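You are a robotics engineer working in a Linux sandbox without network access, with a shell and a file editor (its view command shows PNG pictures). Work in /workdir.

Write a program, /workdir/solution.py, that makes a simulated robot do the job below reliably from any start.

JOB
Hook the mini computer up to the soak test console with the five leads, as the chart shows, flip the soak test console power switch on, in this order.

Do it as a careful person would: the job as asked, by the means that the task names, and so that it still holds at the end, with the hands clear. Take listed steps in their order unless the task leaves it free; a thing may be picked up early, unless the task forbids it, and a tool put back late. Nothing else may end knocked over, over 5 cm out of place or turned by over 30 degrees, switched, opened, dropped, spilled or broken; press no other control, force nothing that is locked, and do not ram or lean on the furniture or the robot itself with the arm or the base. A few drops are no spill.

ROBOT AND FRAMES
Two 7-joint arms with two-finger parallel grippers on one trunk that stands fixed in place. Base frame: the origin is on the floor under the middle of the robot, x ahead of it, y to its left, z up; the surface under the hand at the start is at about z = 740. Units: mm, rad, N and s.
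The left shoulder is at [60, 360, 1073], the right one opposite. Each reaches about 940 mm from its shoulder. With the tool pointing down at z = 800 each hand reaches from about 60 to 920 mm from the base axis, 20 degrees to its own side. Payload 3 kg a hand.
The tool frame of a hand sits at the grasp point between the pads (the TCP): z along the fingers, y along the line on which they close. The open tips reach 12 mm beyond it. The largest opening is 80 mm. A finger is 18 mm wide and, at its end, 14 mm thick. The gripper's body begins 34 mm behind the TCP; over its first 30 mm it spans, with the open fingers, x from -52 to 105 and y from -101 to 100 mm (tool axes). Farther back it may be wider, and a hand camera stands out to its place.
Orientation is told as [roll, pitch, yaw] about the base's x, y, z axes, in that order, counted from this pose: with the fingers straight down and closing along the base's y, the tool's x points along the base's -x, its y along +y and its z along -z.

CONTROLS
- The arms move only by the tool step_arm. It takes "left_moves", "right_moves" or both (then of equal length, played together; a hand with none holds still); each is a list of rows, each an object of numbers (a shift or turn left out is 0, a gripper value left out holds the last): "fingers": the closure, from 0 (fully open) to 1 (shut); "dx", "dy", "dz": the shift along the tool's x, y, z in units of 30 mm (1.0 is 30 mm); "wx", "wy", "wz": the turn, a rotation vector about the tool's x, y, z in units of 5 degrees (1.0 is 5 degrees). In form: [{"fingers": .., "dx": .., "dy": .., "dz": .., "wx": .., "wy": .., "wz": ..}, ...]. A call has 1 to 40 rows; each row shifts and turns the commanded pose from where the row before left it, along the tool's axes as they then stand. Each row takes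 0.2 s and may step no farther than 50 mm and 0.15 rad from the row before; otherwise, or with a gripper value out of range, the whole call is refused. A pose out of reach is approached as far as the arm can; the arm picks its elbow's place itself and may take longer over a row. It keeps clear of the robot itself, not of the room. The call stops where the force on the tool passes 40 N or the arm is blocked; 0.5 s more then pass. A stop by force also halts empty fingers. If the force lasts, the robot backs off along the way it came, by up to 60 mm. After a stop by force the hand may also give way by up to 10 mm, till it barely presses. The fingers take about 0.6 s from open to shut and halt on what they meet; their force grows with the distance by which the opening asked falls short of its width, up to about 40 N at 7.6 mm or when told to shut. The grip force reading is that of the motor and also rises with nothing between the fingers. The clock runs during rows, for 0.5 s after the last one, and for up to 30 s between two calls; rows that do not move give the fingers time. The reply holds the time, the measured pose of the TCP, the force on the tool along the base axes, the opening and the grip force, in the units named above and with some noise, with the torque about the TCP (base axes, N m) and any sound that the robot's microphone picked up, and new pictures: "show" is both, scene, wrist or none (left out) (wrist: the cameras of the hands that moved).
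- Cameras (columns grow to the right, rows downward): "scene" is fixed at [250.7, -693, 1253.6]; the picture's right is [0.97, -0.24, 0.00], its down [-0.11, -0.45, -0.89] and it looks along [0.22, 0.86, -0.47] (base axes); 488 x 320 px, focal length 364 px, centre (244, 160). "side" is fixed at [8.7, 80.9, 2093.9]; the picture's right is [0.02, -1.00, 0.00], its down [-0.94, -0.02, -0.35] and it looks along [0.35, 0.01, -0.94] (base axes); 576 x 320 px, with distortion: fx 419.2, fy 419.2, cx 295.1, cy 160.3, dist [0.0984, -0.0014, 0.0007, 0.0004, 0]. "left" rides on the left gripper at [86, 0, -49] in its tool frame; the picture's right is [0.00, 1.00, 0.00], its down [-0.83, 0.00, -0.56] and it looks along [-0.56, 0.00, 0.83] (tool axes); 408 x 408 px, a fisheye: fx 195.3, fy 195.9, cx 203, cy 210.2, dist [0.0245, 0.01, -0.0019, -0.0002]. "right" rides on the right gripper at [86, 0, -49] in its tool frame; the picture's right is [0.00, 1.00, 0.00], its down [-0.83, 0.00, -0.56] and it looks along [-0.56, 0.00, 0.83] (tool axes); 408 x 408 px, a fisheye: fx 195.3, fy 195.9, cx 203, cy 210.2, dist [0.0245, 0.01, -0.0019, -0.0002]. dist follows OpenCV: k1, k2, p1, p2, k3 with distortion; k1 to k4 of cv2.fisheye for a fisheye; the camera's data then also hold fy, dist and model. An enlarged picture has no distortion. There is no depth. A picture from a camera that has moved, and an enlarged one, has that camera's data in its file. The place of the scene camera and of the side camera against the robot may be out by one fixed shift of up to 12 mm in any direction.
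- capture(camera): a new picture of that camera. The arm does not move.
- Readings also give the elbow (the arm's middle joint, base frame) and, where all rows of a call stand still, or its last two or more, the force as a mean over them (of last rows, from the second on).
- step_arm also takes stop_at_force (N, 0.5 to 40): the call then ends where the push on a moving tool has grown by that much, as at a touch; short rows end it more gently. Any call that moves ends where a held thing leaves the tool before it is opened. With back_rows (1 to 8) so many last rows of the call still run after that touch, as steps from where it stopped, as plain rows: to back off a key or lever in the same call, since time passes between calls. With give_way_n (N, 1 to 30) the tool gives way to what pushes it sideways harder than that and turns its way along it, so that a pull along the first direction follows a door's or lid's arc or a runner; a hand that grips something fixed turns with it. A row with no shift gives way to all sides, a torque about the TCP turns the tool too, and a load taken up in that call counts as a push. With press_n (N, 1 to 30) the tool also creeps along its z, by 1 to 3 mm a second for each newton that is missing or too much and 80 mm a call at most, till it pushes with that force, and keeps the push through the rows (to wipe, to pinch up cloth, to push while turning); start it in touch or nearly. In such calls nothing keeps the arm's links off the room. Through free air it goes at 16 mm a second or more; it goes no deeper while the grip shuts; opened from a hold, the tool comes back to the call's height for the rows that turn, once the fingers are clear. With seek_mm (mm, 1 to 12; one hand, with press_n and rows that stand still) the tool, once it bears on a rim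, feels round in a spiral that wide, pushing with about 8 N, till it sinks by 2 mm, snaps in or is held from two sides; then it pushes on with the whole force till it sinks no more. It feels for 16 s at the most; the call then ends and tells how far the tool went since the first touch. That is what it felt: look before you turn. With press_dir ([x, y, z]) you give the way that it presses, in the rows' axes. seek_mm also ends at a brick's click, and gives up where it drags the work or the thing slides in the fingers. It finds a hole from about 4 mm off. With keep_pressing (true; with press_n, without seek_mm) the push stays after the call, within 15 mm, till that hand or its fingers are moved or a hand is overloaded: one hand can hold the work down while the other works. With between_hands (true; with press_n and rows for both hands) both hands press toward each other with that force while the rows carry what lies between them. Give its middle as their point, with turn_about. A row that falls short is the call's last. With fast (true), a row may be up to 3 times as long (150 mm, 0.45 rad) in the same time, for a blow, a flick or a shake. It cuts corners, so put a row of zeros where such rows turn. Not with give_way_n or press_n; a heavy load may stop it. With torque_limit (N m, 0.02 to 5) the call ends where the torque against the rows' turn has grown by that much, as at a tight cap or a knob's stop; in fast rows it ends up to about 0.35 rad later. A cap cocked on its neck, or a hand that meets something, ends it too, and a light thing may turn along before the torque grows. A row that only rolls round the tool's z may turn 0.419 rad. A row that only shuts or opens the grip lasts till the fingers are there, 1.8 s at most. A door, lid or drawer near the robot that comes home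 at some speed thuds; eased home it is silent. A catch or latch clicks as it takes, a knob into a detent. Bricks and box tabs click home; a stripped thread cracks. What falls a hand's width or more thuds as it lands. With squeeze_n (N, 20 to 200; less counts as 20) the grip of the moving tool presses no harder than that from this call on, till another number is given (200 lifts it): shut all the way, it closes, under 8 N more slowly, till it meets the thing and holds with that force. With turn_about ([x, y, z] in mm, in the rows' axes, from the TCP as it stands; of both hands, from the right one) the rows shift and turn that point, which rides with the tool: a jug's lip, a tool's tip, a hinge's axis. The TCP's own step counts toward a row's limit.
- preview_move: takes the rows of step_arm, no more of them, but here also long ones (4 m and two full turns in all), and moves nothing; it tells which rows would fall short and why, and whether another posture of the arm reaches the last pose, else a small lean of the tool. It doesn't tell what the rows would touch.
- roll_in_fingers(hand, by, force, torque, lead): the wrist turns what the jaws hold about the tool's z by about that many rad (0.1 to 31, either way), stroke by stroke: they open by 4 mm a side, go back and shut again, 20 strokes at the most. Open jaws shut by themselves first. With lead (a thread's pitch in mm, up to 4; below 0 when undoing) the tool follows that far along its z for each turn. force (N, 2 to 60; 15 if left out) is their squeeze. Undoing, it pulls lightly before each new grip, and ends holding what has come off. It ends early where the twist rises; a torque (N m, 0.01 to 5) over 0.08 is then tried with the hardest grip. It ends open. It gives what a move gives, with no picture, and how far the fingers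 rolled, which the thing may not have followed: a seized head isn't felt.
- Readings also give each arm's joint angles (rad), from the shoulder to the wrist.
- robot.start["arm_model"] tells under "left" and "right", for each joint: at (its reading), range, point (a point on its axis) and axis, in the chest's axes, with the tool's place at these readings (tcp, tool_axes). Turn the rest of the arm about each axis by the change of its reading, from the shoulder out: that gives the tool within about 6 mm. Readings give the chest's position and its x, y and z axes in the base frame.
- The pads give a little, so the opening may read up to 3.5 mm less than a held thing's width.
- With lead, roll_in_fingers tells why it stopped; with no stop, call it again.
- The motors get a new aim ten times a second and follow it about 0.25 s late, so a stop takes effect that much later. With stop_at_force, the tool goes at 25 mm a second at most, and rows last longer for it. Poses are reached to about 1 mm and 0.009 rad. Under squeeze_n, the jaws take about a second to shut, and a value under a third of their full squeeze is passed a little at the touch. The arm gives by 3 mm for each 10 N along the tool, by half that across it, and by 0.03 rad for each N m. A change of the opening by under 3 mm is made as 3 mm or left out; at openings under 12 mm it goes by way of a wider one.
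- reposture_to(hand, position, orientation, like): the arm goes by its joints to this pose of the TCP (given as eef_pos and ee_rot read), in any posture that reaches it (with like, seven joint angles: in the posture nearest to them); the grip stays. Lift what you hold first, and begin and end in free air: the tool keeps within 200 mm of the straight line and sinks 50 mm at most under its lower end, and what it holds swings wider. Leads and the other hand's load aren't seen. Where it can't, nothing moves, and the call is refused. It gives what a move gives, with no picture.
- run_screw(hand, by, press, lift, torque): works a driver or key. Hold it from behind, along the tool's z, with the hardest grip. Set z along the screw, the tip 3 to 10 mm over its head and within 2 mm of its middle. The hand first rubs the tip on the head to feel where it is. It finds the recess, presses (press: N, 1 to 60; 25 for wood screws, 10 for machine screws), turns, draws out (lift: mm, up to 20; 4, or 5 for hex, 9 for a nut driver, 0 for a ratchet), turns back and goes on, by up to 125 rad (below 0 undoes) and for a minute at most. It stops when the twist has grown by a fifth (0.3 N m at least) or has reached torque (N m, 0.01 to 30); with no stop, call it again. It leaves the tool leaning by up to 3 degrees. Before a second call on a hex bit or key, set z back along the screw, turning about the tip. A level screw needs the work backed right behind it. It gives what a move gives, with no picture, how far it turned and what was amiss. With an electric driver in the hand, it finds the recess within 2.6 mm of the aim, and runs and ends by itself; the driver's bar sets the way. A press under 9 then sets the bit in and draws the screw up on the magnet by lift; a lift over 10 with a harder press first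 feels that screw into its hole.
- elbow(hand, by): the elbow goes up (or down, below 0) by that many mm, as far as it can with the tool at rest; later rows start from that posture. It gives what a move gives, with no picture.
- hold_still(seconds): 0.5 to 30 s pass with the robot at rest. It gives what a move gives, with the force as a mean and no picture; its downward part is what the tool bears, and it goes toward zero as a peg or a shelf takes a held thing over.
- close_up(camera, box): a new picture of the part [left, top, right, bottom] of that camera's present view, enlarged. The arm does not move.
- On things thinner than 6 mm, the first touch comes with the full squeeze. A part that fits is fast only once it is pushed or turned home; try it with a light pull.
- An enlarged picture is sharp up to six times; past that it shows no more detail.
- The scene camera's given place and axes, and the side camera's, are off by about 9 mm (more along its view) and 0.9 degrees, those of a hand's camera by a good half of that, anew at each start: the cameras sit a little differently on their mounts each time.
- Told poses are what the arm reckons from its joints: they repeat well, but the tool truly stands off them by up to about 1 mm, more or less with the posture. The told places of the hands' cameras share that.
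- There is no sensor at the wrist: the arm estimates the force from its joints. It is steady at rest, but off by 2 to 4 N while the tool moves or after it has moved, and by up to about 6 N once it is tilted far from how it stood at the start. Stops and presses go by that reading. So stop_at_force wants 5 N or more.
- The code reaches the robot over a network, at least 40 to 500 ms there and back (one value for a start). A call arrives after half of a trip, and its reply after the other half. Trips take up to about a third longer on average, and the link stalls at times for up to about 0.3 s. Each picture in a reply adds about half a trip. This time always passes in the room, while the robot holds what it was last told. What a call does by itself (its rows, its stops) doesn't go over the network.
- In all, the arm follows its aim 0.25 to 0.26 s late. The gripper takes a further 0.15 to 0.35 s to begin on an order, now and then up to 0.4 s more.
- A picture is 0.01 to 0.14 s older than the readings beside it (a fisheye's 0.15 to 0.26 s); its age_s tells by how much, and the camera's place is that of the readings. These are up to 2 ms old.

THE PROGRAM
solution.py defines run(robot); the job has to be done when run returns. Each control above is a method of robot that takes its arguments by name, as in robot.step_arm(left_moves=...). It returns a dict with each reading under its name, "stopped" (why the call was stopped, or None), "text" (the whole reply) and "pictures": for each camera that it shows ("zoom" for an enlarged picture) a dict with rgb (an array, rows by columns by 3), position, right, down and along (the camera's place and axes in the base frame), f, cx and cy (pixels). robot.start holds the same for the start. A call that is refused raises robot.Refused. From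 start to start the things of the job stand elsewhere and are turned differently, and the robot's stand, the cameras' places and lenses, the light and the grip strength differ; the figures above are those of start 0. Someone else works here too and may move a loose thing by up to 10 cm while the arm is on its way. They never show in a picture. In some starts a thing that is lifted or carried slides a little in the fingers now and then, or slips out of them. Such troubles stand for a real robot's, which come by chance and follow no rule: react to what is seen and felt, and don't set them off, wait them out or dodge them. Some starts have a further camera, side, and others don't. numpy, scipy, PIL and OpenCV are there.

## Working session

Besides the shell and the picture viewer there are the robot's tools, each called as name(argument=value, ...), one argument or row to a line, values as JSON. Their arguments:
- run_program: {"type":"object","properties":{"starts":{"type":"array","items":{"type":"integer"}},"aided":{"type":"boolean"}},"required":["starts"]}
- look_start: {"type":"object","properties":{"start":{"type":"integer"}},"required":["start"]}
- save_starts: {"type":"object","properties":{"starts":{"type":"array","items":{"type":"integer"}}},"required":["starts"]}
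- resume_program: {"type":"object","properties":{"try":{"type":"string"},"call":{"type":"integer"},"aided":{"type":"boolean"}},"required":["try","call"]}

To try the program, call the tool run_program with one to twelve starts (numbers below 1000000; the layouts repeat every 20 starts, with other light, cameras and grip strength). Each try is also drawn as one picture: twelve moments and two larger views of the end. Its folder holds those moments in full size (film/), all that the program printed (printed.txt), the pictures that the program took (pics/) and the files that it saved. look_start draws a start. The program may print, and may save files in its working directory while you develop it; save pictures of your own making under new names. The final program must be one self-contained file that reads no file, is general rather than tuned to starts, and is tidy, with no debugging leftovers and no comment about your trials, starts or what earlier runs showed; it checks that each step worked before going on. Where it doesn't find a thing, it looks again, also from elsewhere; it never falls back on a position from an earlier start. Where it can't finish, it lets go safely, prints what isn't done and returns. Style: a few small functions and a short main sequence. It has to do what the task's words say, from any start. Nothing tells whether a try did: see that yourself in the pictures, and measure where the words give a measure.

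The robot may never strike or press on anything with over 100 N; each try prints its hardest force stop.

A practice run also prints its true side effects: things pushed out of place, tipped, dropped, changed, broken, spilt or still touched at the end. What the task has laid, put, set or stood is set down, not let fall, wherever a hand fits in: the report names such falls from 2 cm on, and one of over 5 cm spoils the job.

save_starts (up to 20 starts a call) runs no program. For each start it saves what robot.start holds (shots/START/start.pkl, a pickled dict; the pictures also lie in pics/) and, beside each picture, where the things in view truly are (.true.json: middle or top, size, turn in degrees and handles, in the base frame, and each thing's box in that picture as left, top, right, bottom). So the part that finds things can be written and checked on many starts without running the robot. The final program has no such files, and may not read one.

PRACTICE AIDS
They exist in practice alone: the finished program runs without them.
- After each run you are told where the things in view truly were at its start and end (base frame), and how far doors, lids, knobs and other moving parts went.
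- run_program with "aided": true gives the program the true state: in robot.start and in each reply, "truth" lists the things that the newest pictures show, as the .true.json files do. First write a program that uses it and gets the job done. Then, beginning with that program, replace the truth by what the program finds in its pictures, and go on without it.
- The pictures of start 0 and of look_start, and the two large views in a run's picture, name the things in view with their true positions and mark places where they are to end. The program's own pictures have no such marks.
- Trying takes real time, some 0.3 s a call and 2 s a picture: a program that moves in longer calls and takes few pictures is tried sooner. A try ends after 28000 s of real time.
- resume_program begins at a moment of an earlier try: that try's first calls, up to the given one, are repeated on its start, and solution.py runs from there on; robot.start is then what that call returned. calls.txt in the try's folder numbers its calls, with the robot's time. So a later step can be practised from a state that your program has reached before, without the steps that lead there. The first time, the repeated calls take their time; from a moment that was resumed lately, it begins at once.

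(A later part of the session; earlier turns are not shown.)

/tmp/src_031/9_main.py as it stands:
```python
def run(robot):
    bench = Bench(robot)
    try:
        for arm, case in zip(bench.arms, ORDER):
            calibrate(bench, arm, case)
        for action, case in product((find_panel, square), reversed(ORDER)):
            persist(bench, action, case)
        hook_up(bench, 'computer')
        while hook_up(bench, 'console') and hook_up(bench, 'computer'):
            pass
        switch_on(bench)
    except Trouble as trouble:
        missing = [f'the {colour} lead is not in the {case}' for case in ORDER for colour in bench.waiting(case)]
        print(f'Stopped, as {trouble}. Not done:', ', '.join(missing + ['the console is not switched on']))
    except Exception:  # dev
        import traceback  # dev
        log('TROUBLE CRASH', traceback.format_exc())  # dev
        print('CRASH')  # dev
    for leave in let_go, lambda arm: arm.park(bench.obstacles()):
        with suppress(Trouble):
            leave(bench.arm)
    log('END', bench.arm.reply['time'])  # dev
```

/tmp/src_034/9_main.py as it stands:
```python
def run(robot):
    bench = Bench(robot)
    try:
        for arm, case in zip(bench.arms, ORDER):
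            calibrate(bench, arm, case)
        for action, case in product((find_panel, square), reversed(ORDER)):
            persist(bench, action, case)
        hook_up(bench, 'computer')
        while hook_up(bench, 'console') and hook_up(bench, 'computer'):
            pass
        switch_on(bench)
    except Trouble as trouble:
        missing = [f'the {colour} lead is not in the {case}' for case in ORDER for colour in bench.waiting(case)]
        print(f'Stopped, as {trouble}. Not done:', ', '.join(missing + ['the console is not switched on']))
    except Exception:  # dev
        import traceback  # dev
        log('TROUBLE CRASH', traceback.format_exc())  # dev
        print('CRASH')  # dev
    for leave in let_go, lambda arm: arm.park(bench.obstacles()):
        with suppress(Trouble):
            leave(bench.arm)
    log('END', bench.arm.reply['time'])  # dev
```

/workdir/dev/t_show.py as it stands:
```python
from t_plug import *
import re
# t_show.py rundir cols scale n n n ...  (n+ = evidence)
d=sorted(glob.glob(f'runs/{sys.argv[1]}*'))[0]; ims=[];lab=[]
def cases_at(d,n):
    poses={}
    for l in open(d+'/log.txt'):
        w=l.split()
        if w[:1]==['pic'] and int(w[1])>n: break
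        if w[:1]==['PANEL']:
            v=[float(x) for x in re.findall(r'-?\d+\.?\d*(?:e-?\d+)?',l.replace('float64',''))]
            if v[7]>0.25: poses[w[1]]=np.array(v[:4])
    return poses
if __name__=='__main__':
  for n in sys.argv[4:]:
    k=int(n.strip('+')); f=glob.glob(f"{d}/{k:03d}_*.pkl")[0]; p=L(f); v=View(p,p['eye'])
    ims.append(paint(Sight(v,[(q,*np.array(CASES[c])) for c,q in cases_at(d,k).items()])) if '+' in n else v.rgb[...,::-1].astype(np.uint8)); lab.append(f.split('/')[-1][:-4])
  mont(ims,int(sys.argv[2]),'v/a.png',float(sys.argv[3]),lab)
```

```bash
cd /workdir; ls dev; ls runs | tail -40; cat dev/ed.py dev/build.sh dev/t_ch.py dev/resume.py; nproc
```

```text
b_one.py
b_shove.py
ba.py
ba_left.pkl
ba_right.pkl
base.py
base2.py
build.sh
ed.py
kin.py
lg.sh
m_cal.py
m_common.py
m_probe.py
m_x.py
main_sq.py
main_sq2.py
main_sq3.py
main_sw.py
mont.py
resume.py
sm.py
sq.sh
stats.py
t_ajar.py
t_arm.py
t_cal.py
t_cal2.py
t_ch.py
t_col.py
t_cs.py
t_dim.py
t_ev.py
t_f.py
t_fam.py
t_gap.py
t_lay.py
t_map.py
t_padgeo.py
t_pan.py
t_plug.py
t_probe.py
t_push.py
t_re.py
t_rk.py
t_show.py
t_spot.py
t_spot2.py
util.py
028_start30
028_start31
028_start32
028_start35
028_start37
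028_start39
028_start47
030_start37
031_start22
031_start24
031_start25
031_start27
031_start30
031_start33
031_start35
031_start37
031_start38
031_start39
032_start24
032_start27
032_start35
033_start39
034_start101
034_start102
034_start104
034_start105
034_start107
034_start110
034_start112
034_start113
034_start115
034_start117
034_start118
034_start119
035_start107
035_start119
036_start107
036_start118
036_start24
036_start30
def sub(path, *pairs):
    s = open('/workdir/src/' + path).read()
    for a, b in zip(pairs[::2], pairs[1::2]):
        assert s.count(a) == 1, (path, s.count(a), a)
        s = s.replace(a, b)
    open('/workdir/src/' + path, 'w').write(s)
#!/bin/bash
# build.sh [main file]: dev build -> solution.py
cd /workdir; cat src/[1-8]_*.py ${1:-src/9_main.py} > solution.py; python -m pyflakes solution.py 2>/dev/null; python -c "import ast;ast.parse(open('/workdir/solution.py').read())"
import sys; run,k,case=sys.argv[1:4]; done=sys.argv[4:]; sys.argv=['',run]
from t_show import *
import solution,time; solution.log=lambda *a: None
k=int(k); b=Bench.__new__(Bench); b.cases=cases_at(d,k); b.seated={(c,'computer') for c in PLUGS} if case=='console' else set()
b.seated|={(c,case) for c in done}; b.balked=[]; b.ajar=None
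p=L(glob.glob(f'{d}/{k:03d}_*.pkl')[0]); v=View(p,p['eye']); b.sight=Sight(v,b.boxes()); m=-100+40*SIDE[case]; b.edge={case:200}
b.loose={c:b.sight.plugs(c,(b.cases[case],(-265,m-250),(50,m+250)),1.2*SIDE[case])[0][0] for c in b.waiting(case)}
t=time.time(); b.grips={c:grips(b,c) for c in b.loose}; print(time.time()-t)
for c,q in b.loose.items(): print(c,local(b.cases[case],q[:3]).round(),round(q[3],2),len(b.grips[c]),[tuple(g) for g in b.grips[c][:3]],len(list(shoves(b,c))))
print([(s.__name__,c) for s,c in choices(b,case,Counter())])
# resume.py <rundir name> <pic> [body.py]: builds solution.py that goes on after that picture; prints the call number
import sys,re,pickle,glob,numpy as np,subprocess,json,os
run,pic=sys.argv[1],int(sys.argv[2]); d='/workdir/runs/'+run; start=re.search(r'start(\d+)',run).group(1)
def nums(s): return [float(x) for x in re.findall(r'-?\d+\.?\d*(?:e-?\d+)?',s.replace('float64',''))]
S=pickle.load(open(f'/workdir/shots/{start}/start.pkl','rb'))
conv=lambda v: v.tolist() if isinstance(v,np.ndarray) else {k:conv(x) for k,x in v.items()} if isinstance(v,dict) else v
base={'arm_model':conv(S['arm_model']),'chest position':conv(np.array(S['chest position']))}
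lens={s:{k:conv(v) for k,v in S['pictures'][s].items() if k!='rgb'} for s in ('left','right')}
cases={};eyes={};seated=[];loose={};step=None;edge={}
for l in open(d+'/log.txt'):
    w=l.split()
    if not w: continue
    if w[0]=='pic' and int(w[1])>pic: break
    if w[0]=='pic': at=int(w[1])
    if w[0]=='EYE': eyes[w[1]]=nums(l)[:3]
    if w[0]=='PANEL' and nums(l)[7]>0.35: cases[w[1]]=nums(l)[:4]
    if w[0]=='STEP': step=(w[2],w[3])
    if w[0] in 'lr' and 'snap' in l and at<pic: seated.append(step)
f=sorted(glob.glob(f'{d}/{pic:03d}_*.pkl'))[0]; side=os.path.basename(f).split('_')[1]
call=[l.split()[0] for l in open(d+'/calls.txt') if l.split()[-1] in('close_up','capture')][pic-1]
main=open('/workdir/src/9_main.py').read()
body=open(sys.argv[3]).read() if len(sys.argv)>3 else '''
def body(bench):
    hook_up(bench, 'computer') if bench.waiting('computer') else None
    hook_up(bench, 'console')
'''
open('/tmp/main_resume.py','w').write(f'''
{body}

def run(robot):
    robot.start = dict(robot.hold_still(seconds=0.5), **{base!r})
    robot.start['pictures'] = {{s: dict(v, rgb=np.zeros((408, 408, 3), np.uint8)) for s, v in {lens!r}.items()}}
    global spot_computer, spot_console
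    kept = spot_computer, spot_console
    spot_computer = spot_console = lambda view: [None]
    bench = Bench(robot)
    spot_computer, spot_console = kept
    bench.cases = {{k: np.array(v) for k, v in {dict(sorted(cases.items()))!r}.items()}}
    bench.seated = set({seated!r})
    for arm in bench.arms:
        arm.eye[:3] = {eyes!r}[arm.side]
        log('EYE', arm.side, arm.eye[:3], 1.0)
    for case, pose in bench.cases.items():
        log('PANEL', case, pose, 'moved', np.zeros(3), 1.0, 'left')
    bench.arm = bench.arms[{side!r} == 'right']
    try:
        body(bench)
    except Exception:
        import traceback
        log('TROUBLE CRASH', traceback.format_exc())
        print('CRASH')
    log('END', bench.arm.reply['time'])
''')
subprocess.run(['bash','/workdir/dev/build.sh','/tmp/main_resume.py'])
print('call',call,'seated',seated,side)
2
```

```bash
cd /workdir && bash dev/build.sh; grep -h "SQUARE" runs/034_*/log.txt | awk '{printf "%s %s | ", substr($2,1,4), $3 $4; if (NR%6==0) print ""}' | sed 's/\[//g' | cut -c1-200; python dev/sm.py 034 60; cat dev/lg.sh
```

```text
cons 24.05-0. | cons 16.69-0. | cons 24.39-0. | comp 30.950. | comp 15.250. | comp 34.160. | 
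cons 22.2-0. | cons 16.770. | cons 23.130. | comp 19.90. | comp 20.92-0. | comp 21.3-0. | 
cons 30.550. | cons 18.490. | cons 30.950. | comp 16.88-0. | comp 24.290. | comp 19.17-0. | 
cons 21.980. | cons 12.610. | cons 21.860. | comp 20.98-0. | comp 31.72-0. | comp 32.08-0. | 
cons 25.390. | cons 14.350. | cons 30.02-0. | comp 26.210. | comp 17.160. | comp 27.12-0. | 
cons 30.050. | cons 21.-0. | cons 33.610. | comp 15.96-0. | comp 31.810. | comp 17.86-0. | 
cons 16.23-0. | cons 15.120. | cons 17.220. | comp 29.060. | comp 16.21-0. | comp 28.930. | 
cons 22.7-0. | cons 16.42-0. | cons 23.560. | comp 31.51-0. | comp 20.770. | comp 32.84-0. | 
cons 12.65-0. | cons 11.290. | cons 12.65-0. | comp 34.180. | comp 30.540. | comp 37.46-0. | 
cons 13.250. | cons 26.77-0. | cons 14.28-0. | comp 13.320. | comp 32.4-0. | comp 22.86-0. | 
cons 15.41-0. | cons 31.090. | cons 17.06-0. | comp 8.75 | comp 9.640. | comp 8.65 | 
cons 29.820. | cons 16.020. | cons 33.7-0. | comp 13.34-0. | comp 23.06-0. | comp 13.950. | 
034_start101 Myel Mbla Sgre Pgre ~ ! Pgre ~ ! Rred Sgre ! Rgre ! Mgre ! Pgre ! Mgre ! Rgre ! Sgre ! Mgre ! Pgre ! Rgre ! Sgre ! Rgre ! Mgre ! Mgre ! Pgre ! Rgre ! Mgre ! Rgre ! Mgre ! Mgre ! Rgre ! Sgre ! Mgre ! Rgre ! Pgre ! Sgre ! Pgre ! Mgre ! Sgre ! Rgre ! Mgre ! Rgre ! Mgre ! Rgre ! Pgre ~ ! Sgre Pgre Pyel Sblu Pblu Pbla Mbla Pbla Sred Pred ! Sred Pred |Myel Mred Rbla ! Rbla Rgre ! Rgre ! END 2525.1
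     20:socket [-0.9 4.58 0. ] 0.09218301 in hand [ 1.59 0.65 0. -0.05]
     20:the socket for the green plug is not seen
     21:panel [-3.75, -4.24, 0.0, 0.21166413]
     24:seen green [6.97, -214.06, 0.05, 0.58] [-7.94, 20.8]
     24:the green plug did not go home in the computer
     27:seen green [-141.56, -123.9, 2.11, 0.24] [-141.41, -34.07]
     32:seen green [-145.62, -122.65, 2.08, 0.25] [-143.84, -41.06]
     34:the green plug is not where it was seen
     37:seen green [-151.2, -124.06, 2.09, 0.25] [-149.95, -41.45]
     39:the green plug is not where it was seen
     42:seen green [-148.92, -121.44, 2.09, 0.25] [-147.76, -40.57]
     44:the green plug is not where it was seen
     47:seen green [-177.84, -114.53, 2.32, 0.23] [-182.34, -14.9]
     49:the green plug is not where it was seen
     52:seen green [-149.41, -120.75, 2.11, 0.25] [-148.82, -38.69]
     54:the green plug is not where it was seen
     57:seen green [-152.85, -122.93, 2.11, 0.25] [-152.64, -38.89]
     59:the green plug is not where it was seen
     62:seen green [-151.29, -120.05, 2.08, 0.24] [-149.41, -43.51]
     64:the green plug is not where it was seen
     67:seen green [-177.01, -114.24, 2.32, 0.24] [-181.89, -14.91]
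     69:the green plug is not where it was seen
     72:seen green [-142.85, -124.75, 2.07, 0.25] [-140.4, -40.81]
     74:hover green [-14.02 -6.73 0. ] 0.02 0.43 truly [-34.95 -4.4 0.5 -2.91]
     74:the green plug is not where it was seen
     77:seen green [-150.0, -124.42, 2.09, 0.24] [-148.75, -40.83]
     79:the green plug is not where it was seen
     82:seen green [-146.29, -122.5, 2.08, 0.24] [-144.54, -41.12]
     84:hover green [-14.1 -6.75 0. ] 0.03 0.44 truly [-36.62 -4.54 0.5 -2.93]
     84:the green plug is not where it was seen
     87:seen green [-155.44, -121.61, 2.13, 0.24] [-155.56, -38.34]
     89:the green plug is not where it was seen
     92:seen green [-140.09, -126.82, 2.06, 0.25] [-136.47, -41.52]
     94:hover green [-26.44 -11. 0. ] -0.07 0.39 truly [-38.71 -4.92 3.5 -2.93]
     94:the green plug is not where it was seen
     97:seen green [-174.62, -114.69, 2.29, 0.24] [-179.16, -18.68]
     99:the green plug is not where it was seen
     102:seen green [-144.33, -124.05, 2.09, 0.24] [-142.52, -38.74]
     104:the green plug is not where it was seen
     107:seen green [-172.91, -115.09, 2.29, 0.24] [-177.32, -19.13]
     109:the green plug is not where it was seen
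     112:seen green [-146.11, -123.02, 2.09, 0.25] [-144.71, -39.56]
     114:hover green [-25.98 -11.63 0. ] -0.12 0.37 truly [-39.11 -6.15 3.5 -2.88]
     114:the green plug is not where it was seen
     117:seen green [-175.06, -114.56, 2.31, 0.24] [-179.66, -16.73]
     119:the green plug is not where it was seen
     122:seen green [-155.67, -117.12, 2.13, 0.25] [-156.12, -38.25]
     124:the green plug is not where it was seen
     127:seen green [-152.17, -123.08, 2.09, 0.24] [-151.34, -41.79]
     129:the green plug is not where it was seen
     132:seen green [-146.12, -122.84, 2.08, 0.24] [-143.85, -41.12]
     134:the green plug is not where it was seen
     137:seen green [-152.48, -123.34, 2.11, 0.24] [-151.68, -40.23]
     139:hover green [ 1.9 -0.82 0. ] 0.02 0.21 truly [-146.82 -32.12 3.5 -3. ]
     139:the green plug is not where it was seen
     142:seen green [-143.57, -124.57, 2.07, 0.25] [-141.19, -41.22]
     144:hover green [-22.53 -11.7 0. ] -0.03 0.36 truly [-44.3 -4.26 3.5 -2.95]
     144:the green plug is not where it was seen
     147:seen green [-171.87, -115.11, 2.27, 0.25] [-176.28, -20.89]
     149:the green plug is not where it was seen
034_start102 Myel Mred Rbla Sgre Pgre Syel Pyel Sblu Pblu Sbla Pbla Sred Pred |Ryel Mred Rbla Sbla Pbla ~ Mgre Sred Pred Syel Pyel Sblu Pblu Sgre Pgre sw sw END 1103.1
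     EYE left [ 3.69 0.32 -15.9 ] 0.4953823
     4:panel [-2.66, 10.12, 0.0, 0.41834757]
     6:panel [8.6, 0.38, 0.0, 0.41425577]
     7:panel [0.22, 0.0, 0.0, 0.4119802]
     10:panel [-0.01, 0.32, 0.0, 0.42100525]
     19:panel [-1.78, -0.01, 0.0, 0.41974893]
     23:panel [-0.46, -0.2, 0.0, 0.41793728]
     66:hover black [ 2.95 -0.37 0. ] 0.05 0.78 truly [-4.34 -0.49 3.5 -0.01]
     67:socket [-0.17 1.33 0. ] 0.540287 in hand [-4.7 0.35 4. -0. ]
034_start104 Myel Rred Mbla Mbla Pgre Pyel Myel Syel Syel Pyel Rbla Sblu Pblu Mred Pbla Sred ! Pred ! Sred Pred |Myel Rred Mred Rbla Rbla Pbla Sred Pred Syel Pyel Mgre Sblu Pblu Mblu Sblu Pblu Sgre Pgre sw sw END 1249.4
     55:the hand came down on something
     58:the fingers did not shut on the red plug alone
034_start105 Myel Mbla Sgre Pgre Syel Mbla Pyel Rbla Sblu Pblu Mred Pbla Sred Pred |Ryel Sbla Pbla Pred Myel Pyel Sblu Pblu Sgre Pgre sw sw END 980.7
034_start107 Mred Rbla Ryel ! Ryel Pgre Syel Pyel ~ Sblu Pblu Sbla Pbla Pred |Mred Rbla Myel Sbla Pbla Sred Pred Mred Sred Pred Mgre Syel Pyel Sblu Pblu Pgre sw sw END 1121.7
     15:the left arm cannot go this way from its posture
     22:socket [ 5.24 -1.38 0. ] 0.87130046 in hand [-4.38 0. 0. 0. ]
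     41:seen black [-169.69, 4.04, 1.64, 0.44] [-2.35, 4.48]
     46:hover red [1.45 1.22 0. ] 0.01 0.89 truly [-4.65 -1.03 0. -0. ]
     47:socket [ 6.73 -1.94 0. ] 0.8966512 in hand [-4.48 0.57 -1. -0.01]
034_start110 Mgre Mbla Pgre Syel Pyel Sblu Pblu Pbla Mbla Pbla Sred Pred |Mgre Mred Rbla Pbla Sred Pred Ryel Syel Ryel ! Ryel Syel Ryel ! Ryel Syel Ryel ! Ryel Syel Ryel ! Ryel Syel Ryel ! Ryel Syel Ryel ! Ryel Syel Ryel ! Ryel Syel Ryel ! Ryel Syel Ryel ! Ryel Syel Ryel ! Ryel Syel Ryel ! Ryel Syel Ryel ! Ryel Syel Ryel ! Ryel Syel Ryel ! Ryel Syel Ryel ! Ryel Syel Ryel ! Ryel Syel Ryel ! Ryel Syel Ryel ! Ryel Syel Ryel ! Ryel Syel Ryel ! Ryel Syel Ryel ! Ryel Syel Ryel ! Ryel Syel Ryel ! Ryel Syel Ryel ! Ryel Syel Ryel ! Ryel Syel Ryel ! Ryel Syel Ryel ! Ryel Syel Ryel ! Ryel Syel Ryel ! Ryel Syel Ryel ! Ryel Syel Ryel ! Ryel Syel Ryel ! Ryel Syel Ryel ! Ryel Syel Ryel ! Ryel Syel Ryel ! Ryel Syel Ryel ! Ryel Syel Ryel ! Ryel Syel Ryel ! Ryel Syel Ryel ! Ryel Syel Ryel ! Ryel Syel Ryel ! END 1012.2
     50:seen red [-112.48, -142.66, -1.29, 0.76] [-2.07, -3.39]
     51:hover red [-0.3 2.61 0. ] 0.01 0.98 truly [-1.85 -5.97 1. -0.4 ]
     53:seen red [-199.1, -94.65, -1.81, 0.81] [-31.78, 2.97]
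     56:seen red [-199.14, -94.53, -1.81, 0.82] [-31.69, 2.83]
     60:seen red [-201.95, -99.67, -1.83, 0.81] [-32.2, 2.46]
     61:hover red [4.27 3.25 0. ] 0.02 0.96 truly [-36.47 -0.06 4. 3.1 ]
     63:seen red [-147.57, -99.79, -1.34, 0.82] [-31.94, 2.44]
     64:hover red [1.6 2.73 0. ] 0.0 0.92 truly [-33.55 -0.29 0. -3.13]
     65:socket [6.97 1.26 0. ] 0.86563134 in hand [-33.82 -0.87 1. -3.14]
     67:no way is found to plug the yellow lead into the console
     69:no way is found to plug the yellow lead into the console
     71:no way is found to plug the yellow lead into the console
     73:no way is found to plug the yellow lead into the console
     75:no way is found to plug the yellow lead into the console
     77:no way is found to plug the yellow lead into the console
     79:no way is found to plug the yellow lead into the console
     81:no way is found to plug the yellow lead into the console
     83:no way is found to plug the yellow lead into the console
     85:no way is found to plug the yellow lead into the console
     87:no way is found to plug the yellow lead into the console
     89:no way is found to plug the yellow lead into the console
     91:no way is found to plug the yellow lead into the console
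     93:no way is found to plug the yellow lead into the console
     95:no way is found to plug the yellow lead into the console
     97:no way is found to plug the yellow lead into the console
     99:no way is found to plug the yellow lead into the console
     101:no way is found to plug the yellow lead into the console
     103:no way is found to plug the yellow lead into the console
     105:no way is found to plug the yellow lead into the console
     107:no way is found to plug the yellow lead into the console
     109:no way is found to plug the yellow lead into the console
     111:no way is found to plug the yellow lead into the console
     113:no way is found to plug the yellow lead into the console
     115:no way is found to plug the yellow lead into the console
     117:no way is found to plug the yellow lead into the console
     119:no way is found to plug the yellow lead into the console
     121:no way is found to plug the yellow lead into the console
     123:no way is found to plug the yellow lead into the console
     125:no way is found to plug the yellow lead into the console
     127:no way is found to plug the yellow lead into the console
     129:no way is found to plug the yellow lead into the console
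     131:no way is found to plug the yellow lead into the console
     133:no way is found to plug the yellow lead into the console
     135:no way is found to plug the yellow lead into the console
     137:no way is found to plug the yellow lead into the console
     139:no way is found to plug the yellow lead into the console
     141:no way is found to plug the yellow lead into the console
     143:no way is found to plug the yellow lead into the console
     145:no way is found to plug the yellow lead into the console
     147:no way is found to plug the yellow lead into the console
034_start112 Myel Mblu Mred Rbla Sgre Pgre Pyel Sblu Pblu Pbla Pred |Myel Pbla Mbla Sbla Pbla Sred Pred Syel Pyel Sblu Pblu Sgre Pgre sw sw END 1070.4
     25:socket [9.5 0.2 0. ] 0.8808539 in hand [-2.4 0.7 -3. 0.01]
034_start113 Mbla Sgre Pgre Syel Pyel Mred Sblu Pblu Pbla Sred Pred |Myel Rred Mblu Mred Rbla Rbla Sbla Pbla ~ Sred Pred Syel Pyel Sblu Pblu Sgre Pgre sw sw END 1194.1
     70:socket [2.89 0.63 0. ] 0.5031539 in hand [-2.48 -0.24 3. -0.01]
034_start115 Myel Mbla Sgre Pgre Syel Pyel Sblu Pblu Pbla Mbla Pbla Sred Pred |Mred Rbla Mbla Rgre Rgre ! Rgre ! Rgre ! Pbla Pred Syel Pyel Sblu Pblu Rgre ! Rgre ! Rgre ! Rgre ! Rgre ! Rgre ! Rgre ! Rgre ! Rgre ! Rgre ! Rgre ! Rgre ! Rgre ! Rgre ! Ryel ! Ryel ! Ryel Syel Sgre Ryel ! Ryel ! Ryel ! Ryel ! Ryel ! Ryel Rblu Syel Pyel Sblu Pblu ~ ! Sblu Mblu Pblu ~ ! Sblu Pblu ~ ! Sblu Mblu Pblu ~ ! Sblu Pblu ~ ! Mgre Sblu Mblu Pblu ~ ! Sblu Pblu ~ ! Sblu Mblu Pblu ~ ! Sblu Pblu ~ ! Sblu Mblu Pblu ~ ! Sblu Pblu ~ ! Sblu Mblu Pblu ~ ! Sblu Pblu ~ ! Sblu Mblu Pblu ~ ! Sblu Pblu ~ ! Sblu Mblu Pblu ~ Pgre sw sw END 4277.5
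     6:panel [28.32, 3.39, 0.0, 0.63741213]
     18:hover green [1.23 0.88 0. ] 0.03 0.75 truly [-4.29 0.14 -0.5 0. ]
     47:socket [6.98 0.25 0. ] 0.9060035 in hand [-4.16 0.23 0. 0.01]
     60:hover green [ 0.97 -0.4 0. ] 0.03 0.76 truly [-1.64 -1.59 0.5 -0.19]
     63:the hand came down on something
     66:the hand came down on something
     69:the hand came down on something
     94:hover green [ 1.38 -1.74 0. ] -0.09 0.37 truly [-3.38 2.08 -0.5 0.07]
     94:the green plug is not where it was seen
     97:hover green [-2.82 -5.98 0. ] -0.28 0.31 truly [-2.31 4.77 -0.5 0.26]
     97:the green plug is not where it was seen
     100:hover green [ 1.04 -2.8 0. ] -0.22 0.36 truly [-3.62 2.83 -0.5 0.2 ]
     100:the green plug is not where it was seen
     103:hover green [-1.69 -7.42 0. ] -0.26 0.3 truly [-3.38 6.01 -0.5 0.24]
     103:the green plug is not where it was seen
     106:hover green [11.76 -5.59 0. ] -0.23 0.25 truly [-14.98 2.91 -0.5 0.2 ]
     106:the green plug is not where it was seen
     109:hover green [-1.19 -6.66 0. ] -0.22 0.3 truly [-3.45 5.92 -0.5 0.24]
     109:the green plug is not where it was seen
     112:hover green [ 1.35 -1.07 0. ] -0.07 0.37 truly [-3.42 2.14 -0.5 0.09]
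     112:the green plug is not where it was seen
     115:hover green [ 0.86 -2.08 0. ] -0.04 0.51 truly [-4.13 1.45 -0.5 0.05]
     115:the right arm was stopped: stopped (right hand): the force on the tool passed its limit at 68 N (the r
     118:hover green [ 0.57 -1.84 0. ] -0.16 0.49 truly [-2.82 2.02 -0.5 0.14]
     118:the green plug is not where it was seen
     121:hover green [-1.44 -4.69 0. ] -0.06 0.5 truly [-2.17 4.36 -0.5 0.08]
     121:the hand came down on something
     124:hover green [ 0.78 -4.31 0. ] -0.21 0.33 truly [-4.38 4.8 -0.5 0.23]
     124:the green plug is not where it was seen
     127:hover green [-1.06 -6.93 0. ] -0.23 0.29 truly [-4.08 6.1 -0.5 0.25]
     127:the green plug is not where it was seen
     130:the hand came down on something
     133:['heard: pop']
     133:the hand came down on something
     134:seated yellow 0.0 0.0
     136:the hand came down on something
     139:the hand came down on something
     142:hover yellow [ 1.61 -1.34 0. ] 0.03 0.87 truly [-4.41 2.65 4.5 -0.02]
     145:hover yellow [1.99 1.84 0. ] 0.04 0.67 truly [-1.3 4.03 0.5 0.16]
     145:the hand came down on something
     148:the hand came down on something
     151:['heard: pop']
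     151:the hand came down on something
     154:the hand came down on something
     157:the hand came down on something
     158:seated blue 0.16 0.0
     177:socket [7.46 0.01 0. ] 0.89538336 in hand [-2.55 -0.41 3. -0.01]
     178:socket [ 5.91 -0.04 0. ] 0.8919131 in hand [-2.55 -0.14 3. 0.01]
     178:the blue plug did not go into the console
     188:socket [-1.09 0.59 0. ] 0.91785604 in hand [ 0.82 0.28 4. -0.01]
     189:socket [-0.05 0.61 0. ] 0.91595936 in hand [ 0.82 0.28 4. -0.01]
     189:the blue plug did not go into the console
     196:socket [8.6 0.41 0. ] 0.89831525 in hand [-3.28 -1.17 3. -0.03]
     197:socket [6.77 0.05 0. ] 0.8978098 in hand [-1.28 0.39 3. 0.01]
     197:the blue plug did not go into the console
     207:socket [3.77 1.2 0. ] 0.914516 in hand [ 0.25 -0.45 4. 0.01]
     208:socket [1.92 1.02 0. ] 0.91188097 in hand [ 1.25 -0.71 4. -0.01]
     208:the blue plug did not go into the console
     215:socket [7.57 0.21 0. ] 0.8947709 in hand [-1.57 -0.53 4. -0.01]
     216:socket [6.52 0.2 0. ] 0.88639826 in hand [-0.57 -1.26 3. 0. ]
034_start117 Myel Mred Rbla Sgre Pgre Syel Pyel Sblu Pblu Pbla Sred Pred |Mred ! Myel ! Myel ! Mgre Mred ! Myel ! Myel ! Mbla Mbla Mbla Mbla Rred Pbla Sred Pred Syel Pyel Sblu Pblu Sgre Pgre sw sw END 1511.4
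     17:seen black [-123.37, -38.15, 1.59, 0.38] [0.74, -5.95]
     18:seen black [-132.32, -31.78, 2.09, 0.33] [-12.21, -10.19]
     19:seen black [16.1, -231.26, 3.04, 0.5] [153.84, -178.22]
     22:seen black [-124.14, -39.72, 1.64, 0.44] [-0.71, 1.51]
     53:the hand came down on something
     56:hover yellow [-0.58 -4.55 0. ] -0.11 0.41 truly [ 1.27 1.22 -0.5 0.09]
     56:the yellow plug is not where it was seen
     59:hover yellow [-4.13 1.31 0. ] -0.09 0.44 truly [ 2.15 3.96 -0.5 0.08]
     59:the yellow plug is not where it was seen
     65:the fingers did not shut on the red plug alone
     68:hover yellow [-3.87 2.05 0. ] -0.09 0.49 truly [ 1.62 2.8 -0.5 0.08]
     68:the yellow plug is not where it was seen
     71:hover yellow [-0.42 -5.22 0. ] -0.15 0.41 truly [ 0.55 1.66 -0.5 0.14]
     71:the yellow plug is not where it was seen
034_start118 Ryel Mbla Pgre Pyel Mred Sblu Pblu Pbla Mbla Pbla Sred Pred |Myel Mred Rbla Sbla Pbla Sred Pred Syel Pyel Mgre Sblu Pblu Sgre Pgre sw sw END 1024.8
     16:socket [ 8.62 -2.29 0. ] 0.75754833 in hand [-4.03 -1.05 0. 0.01]
034_start119 Myel Mbla Mred Sgre Pgre Pyel Sblu Pblu Pbla Mbla Pbla Sred Pred |Myel Mbla Pbla Sred Pred Syel Pyel Sblu Pblu Sgre Pgre sw sw END 1072.2
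     57:hover black [-1.66 1.16 0. ] -0.03 0.93 truly [ 4.56 0.32 -0.5 0.02]
R=${1:-$(ls -d /workdir/runs/* | tail -1)}; grep -v '^    [lr] \|^  way\|^  swing\|^  offer\|^  seen\|^  seated\|^  spot' $R/log.txt | sed 's/  */ /g; s/\[ /[/g; s/ \]/]/g; s/np.float64//g' | awk '/^ pic/{p=$2; next} {print p":"$0}' | cut -c1-${2:-200}
```

```bash
cd /workdir && grep -v "^    [lr] \(repo\|hold\)" runs/034_start101/log.txt | grep -v "fit z\|empty\|offer\|swing\|  way\|seated" | sed 's/ q \[[^]]*\]//' | cut -c1-190 | awk '/STEP plug_in green/{f=1} f' | head -90
```

```text
STEP plug_in green computer 0 219.1
  pic 18 hover_green
  hover green [ 2.83 -2.94  0.  ] -0.01 0.76 truly [ 0.47 -0.2  -0.5  -0.03]
    l step 227.5 [383.7 440.4 817. ] [-0.   -0.21  1.52] F [ 1.  -1.3  0.2] w 18.2  
    l step 230.3 [386.6 442.9 769.7] [-0.   -0.21  1.51] F [ 0.2 -0.4  1.2] w 18.2  
    l step 232.3 [386.9 443.1 754.6] [-0.   -0.21  1.51] F [ 1.  -1.4  1. ] w 18.2  
    l step 233.6 [386.9 443.  754.7] [-0.   -0.21  1.51] F [ 1.  -1.4  0.8] w 9.4  
  held green Grip(back=20.5, height=1.5, tilt=0.21, skew=0) 0.0 -1.6
  pic 19 held_green
  socket [6.94 2.   0.  ] 0.73769546 in hand [ 0.51 -0.68  1.    0.01]
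    l step 248.9 [509.1 158.4 791.4] [ 0.   -0.21  0.05] F [ 0.9 -0.7  0.4] w 9.4  
    l step 253.3 [518.5 160.  791.1] [ 0.   -0.22  0.04] F [ 2.  -0.4 -0.3] w 9.4 stopped in row 18 (left hand): the force on the tool changed by as much as was asked; the commanded pose now
  pushed 22 [-8.29  2.92 -0.51] [ 2.  -0.4 -0.3] []
    l step 257.5 [523.  160.3 791.7] [-0.   -0.21  0.04] F [-2.5  0.3  2.1] w 9.4 stopped in row 17 (left hand): the force on the tool changed by as much as was asked; the commanded pose now
  pushed 34 [-3.78  3.01  0.09] [-2.5  0.3  2.1] []
    l step 258.5 [522.5 160.  792. ] [ 0.   -0.21  0.05] F [2.3 1.2 0.7] w 9.4  
    l step 275.9 [524.3 163.2 793.3] [-0.07 -0.2   0.05] F [-7.5 -0.6 -7.7] w 9.8  
  SEEK [3.43 3.85 1.69] .443] the left tool went since the first touch: [2.0, 3.2, 1.5] chest position: [-0.0, 0.1, 1072.9] chest axes: [[1.0, 0.0, 0.0], [0.0, 1.0, 0.0], [0.0, 0.0, 1.0]] st
    l step 279.4 [525.5 163.3 793.3] [-0.07 -0.19  0.04] F [-2.8 -1.   3.7] w 9.6 stopped in row 14 (left hand): the force on the tool passed its limit at 44 N (the readings are from after t
  pushed 34 [-1.15  5.89  1.69] [-2.8 -1.   3.7] []
    l step 283.4 [483.8 158.  791.8] [-0.07 -0.21  0.03] F [ 9.2  3.1 -3.6] w 9.6  
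  pic 20 held_green
  socket [-0.9   4.58  0.  ] 0.09218301 in hand [ 1.59  0.65  0.   -0.05]
TROUBLE the socket for the green plug is not seen
    l step 286.4 [483.8 158.1 791.7] [-0.07 -0.21  0.03] F [ 1.7 -0.2  0. ] w 9.6 stopped in row 3 (left hand): the force on the tool changed by as much as was asked; the commanded pose now 
    l step 287.8 [483.8 158.  791.7] [-0.07 -0.21  0.03] F [ 1.5 -1.   0.2] w 18.6  
    l step 289.0 [483.5 160.1 829.7] [-0.07 -0.21  0.03] F [ 1.5 -1.6  0.8] w 18.6  
    r step 306.1 [438.4 289.5 982.1] [0.  0.2 0. ] F [-0.7 -0.9  1.5] w 79.8  
  pic 21 panel
PANEL computer [534.72 349.79 782.    -0.07] moved [-3.75 -4.24  0.  ] 0.21166413 right
    l step 321.6 [ 542.8  254.1 1102.2] [ 0. -0.  0.] F [ 0.3 -1.1 -0.2] w 80.0  
  pic 22 panel
  pic 23 panel
PANEL computer [520.27 351.21 782.    -0.07] moved [2.47 2.98 0.  ] 0.48550573 right
  pic 24 survey
  seen green [   6.97 -214.06    0.05    0.58] [-188.42 -126.95    1.57    0.33] [-140.21 -118.15    1.88    0.32] [-7.94 20.8  36.5  -0.08]
  seen yellow [-56.4  131.32   1.52   0.69] [-81.53 -52.54   1.93   0.14] [ -71.73 -252.85    1.76    0.11] [ 1.22  0.79 -0.5  -0.  ]
  seen blue [-181.04   90.84    1.51    0.81] [-206.57  -95.71    1.8     0.19] [-183.17   -8.17    1.85    0.15] [-0.28  0.07  0.   -0.01]
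  seen black [-94.53  61.81   1.74   0.66] [-62.16  -6.52   1.57   0.15] [ -57.96 -157.17    2.06    0.13] [0.84 1.41 0.5  0.03]
  seen red [-81.66 -85.91   1.33   0.75] [ -82.59 -161.01    1.12    0.2 ] [-117.1  -242.06    1.5     0.19] [ 1.41 -0.02  0.    0.05]
STEP push_on green computer 0 335.9
    r step 342.9 [466.9 158.8 856.7] [-0.   -0.21 -0.07] F [-1.5 -1.   3. ] w 15.2  
    r step 345.2 [481.6 157.6 806.6] [-0.   -0.21 -0.07] F [0.5 0.3 2.8] w 15.2  
    r step 347.2 [482.  157.7 791.5] [-0.   -0.21 -0.07] F [ 0.6 -0.9  0.4] w 15.2  
    r step 348.6 [481.9 158.2 791.6] [-0.   -0.21 -0.07] F [0.8 0.4 0.2] w 9.4  
    r step 357.1 [513.  154.3 790.5] [-0.01 -0.2  -0.06] F [-14.3  -3.8   3.2] w 9.8  
  pushed 22 [31.29 -0.93 -1.11] [-14.3  -3.8   3.2] []
    r step 361.3 [524.1 154.2 790.5] [-0.01 -0.2  -0.05] F [-24.9  -7.4   6.4] w 9.9  
  pushed 34 [42.37 -0.24 -1.11] [-24.9  -7.4   6.4] []
    r step 362.3 [524.1 154.2 790.5] [-0.01 -0.2  -0.05] F [-18.4  -6.    5.6] w 9.9  
    r step 374.2 [525.6 153.7 791.1] [-0.07 -0.19  0.01] F [-2.6  0.8  1.6] w 9.6 stopped in row 3 (right hand): it sank and bears again, or is held from two sides; the commanded pose is now
  SEEK [-4.1  -0.63 -0.51] .0, 0.0001], [-0.0001, -0.0001, 1.0]] stops so far: 3, the hardest at 44 N stopped in row 3 (right hand): it sank and bears again, or is held from two sides; the c
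    r step 378.1 [526.  154.1 791. ] [-0.07 -0.18  0.01] F [-3.8  1.4  0.5] w 9.6 stopped in row 15 (right hand): the force on the tool changed by as much as was asked; the commanded pose no
  pushed 34 [44.27 -0.2  -0.61] [-3.8  1.4  0.5] []
    r step 384.6 [443.9 161.4 791.3] [-0.06 -0.21 -0.07] F [2.1 0.5 0.8] w 9.6  
TROUBLE the green plug did not go home in the computer
    r step 388.8 [444.4 159.9 758.3] [-0.06 -0.21 -0.07] F [-0.2  1.2  0.3] w 9.6 stopped in row 16 (right hand): the force on the tool changed by as much as was asked; the commanded pose no
    r step 390.1 [443.8 159.2 757.2] [-0.06 -0.21 -0.07] F [ 0.6 -0.3 -0.7] w 18.6  
    r step 391.7 [443.6 163.1 828.7] [-0.06 -0.21 -0.07] F [-0.9  1.   0.9] w 18.6  
  pic 25 panel
PANEL computer [518.28 349.51 782.    -0.14] moved [-1.87 -1.85  0.  ] 0.53647566 left
  pic 26 survey
  seen green [ -23.82 -220.34   -0.89    0.62] [ -55.38 -184.73    2.04    0.38] [-197.42 -117.49    1.49    0.3 ] [-7.07  3.79  3.5  -0.01]
  seen yellow [-67.41 125.45   1.52   0.69] [-76.38 -53.02   1.85   0.13] [ -50.28 -248.75    1.73    0.12] [ 4.51 -3.35 -0.5  -0.  ]
  seen blue [-186.77   75.07    1.45    0.82] [-203.43  -95.56    1.58    0.2 ] [-192.7    25.12    2.07    0.17] [ 3.77 -2.87  0.   -0.01]
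  seen black [-99.47  54.73   1.74   0.7 ] [ -36.44 -184.95    2.08    0.37] [ -45.71 -156.59    2.16    0.15] [ 2.3  -1.83  0.5   0.02]
  seen red [-74.3  -91.63   1.36   0.75] [ -82.49 -139.33    1.85    0.19] [ -67.83 -184.55    0.98    0.18] [ 3.7  -0.39  0.    0.02]
  pic 27 survey
  seen green [-141.56 -123.9     2.11    0.24] [-195.86 -115.7     1.4     0.24] [-176.41 -109.24    2.36    0.22] [-141.41  -34.07    3.5    -3.02]
  pic 28 survey
  seen green [ -26.1  -215.33   -0.84    0.6 ] [-100.76 -412.61   -1.3     0.54] [ -58.69 -180.62    2.04    0.37] [-1.88  1.79  3.5  -0.07]
STEP rake red computer 0 413.6
  rake [ -55.87 -110.08  -24.66] [-0.14  0.1 ] 45.0 False 8.82
  pic 29 hover_red
  hover red [1.97 0.   0.  ] 0.02 0.97 truly [ 1.72 -0.43  0.   -0.  ]
    l step 421.8 [460.2 246.8 864.8] [ 0.    0.3  -0.14] F [-0.4 -0.5  0.5] w 3.8  
    l step 429.8 [447.9 250.5 771.8] [ 0.   -0.1  -0.14] F [0.3 0.  0.7] w 3.8  
    l step 431.8 [448.  250.1 757.4] [ 0.   -0.1  -0.14] F [ 0.8 -0.9  0.3] w 3.8  
    l step 432.8 [448.  250.1 757.5] [ 0.   -0.1  -0.14] F [ 0.8 -0.8  0.3] w 3.8  
    l step 435.6 [403.5 256.6 757.3] [ 0.   -0.1  -0.14] F [ 0.5 -0.1 -0.3] w 3.8  
    l step 436.6 [408.6 255.9 770.9] [ 0.   -0.1  -0.14] F [0.8 0.1 1. ] w 3.8  
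    l step 438.1 [408.2 255.8 829.2] [ 0.   -0.1  -0.14] F [ 0.5 -0.1  1.9] w 3.8  
    l step 442.4 [408.3 304.7 982.2] [0.  0.2 0. ] F [ 1.  -1.4  0.8] w 79.7  
  pic 30 panel
PANEL computer [517.81 349.21 782.    -0.14] moved [-0.42 -0.36  0.  ] 0.5392847 left
  pic 31 survey
  seen green [ -23.37 -220.31   -0.89    0.6 ] [ -72.83 -172.68    2.09    0.33] [-177.38 -109.05    2.36    0.3 ] [-7.3   4.25  3.5  -0.  ]
  seen yellow [-67.58 125.75   1.53   0.69] [-76.57 -51.58   1.83   0.14] [-75.45 -83.61   1.93   0.14] [ 4.49 -3.98 -0.5  -0.01]
  seen blue [-186.57   75.34    1.45    0.81] [-206.75 -104.29    1.65    0.2 ] [-192.69   26.74    2.07    0.16] [ 3.85 -3.08  0.   -0.01]
  seen black [-98.9   54.88   1.72   0.71] [ -36.58 -185.38    2.14    0.4 ] [ -45.08 -158.78    2.14    0.17] [ 2.6  -1.69  0.5   0.05]
```

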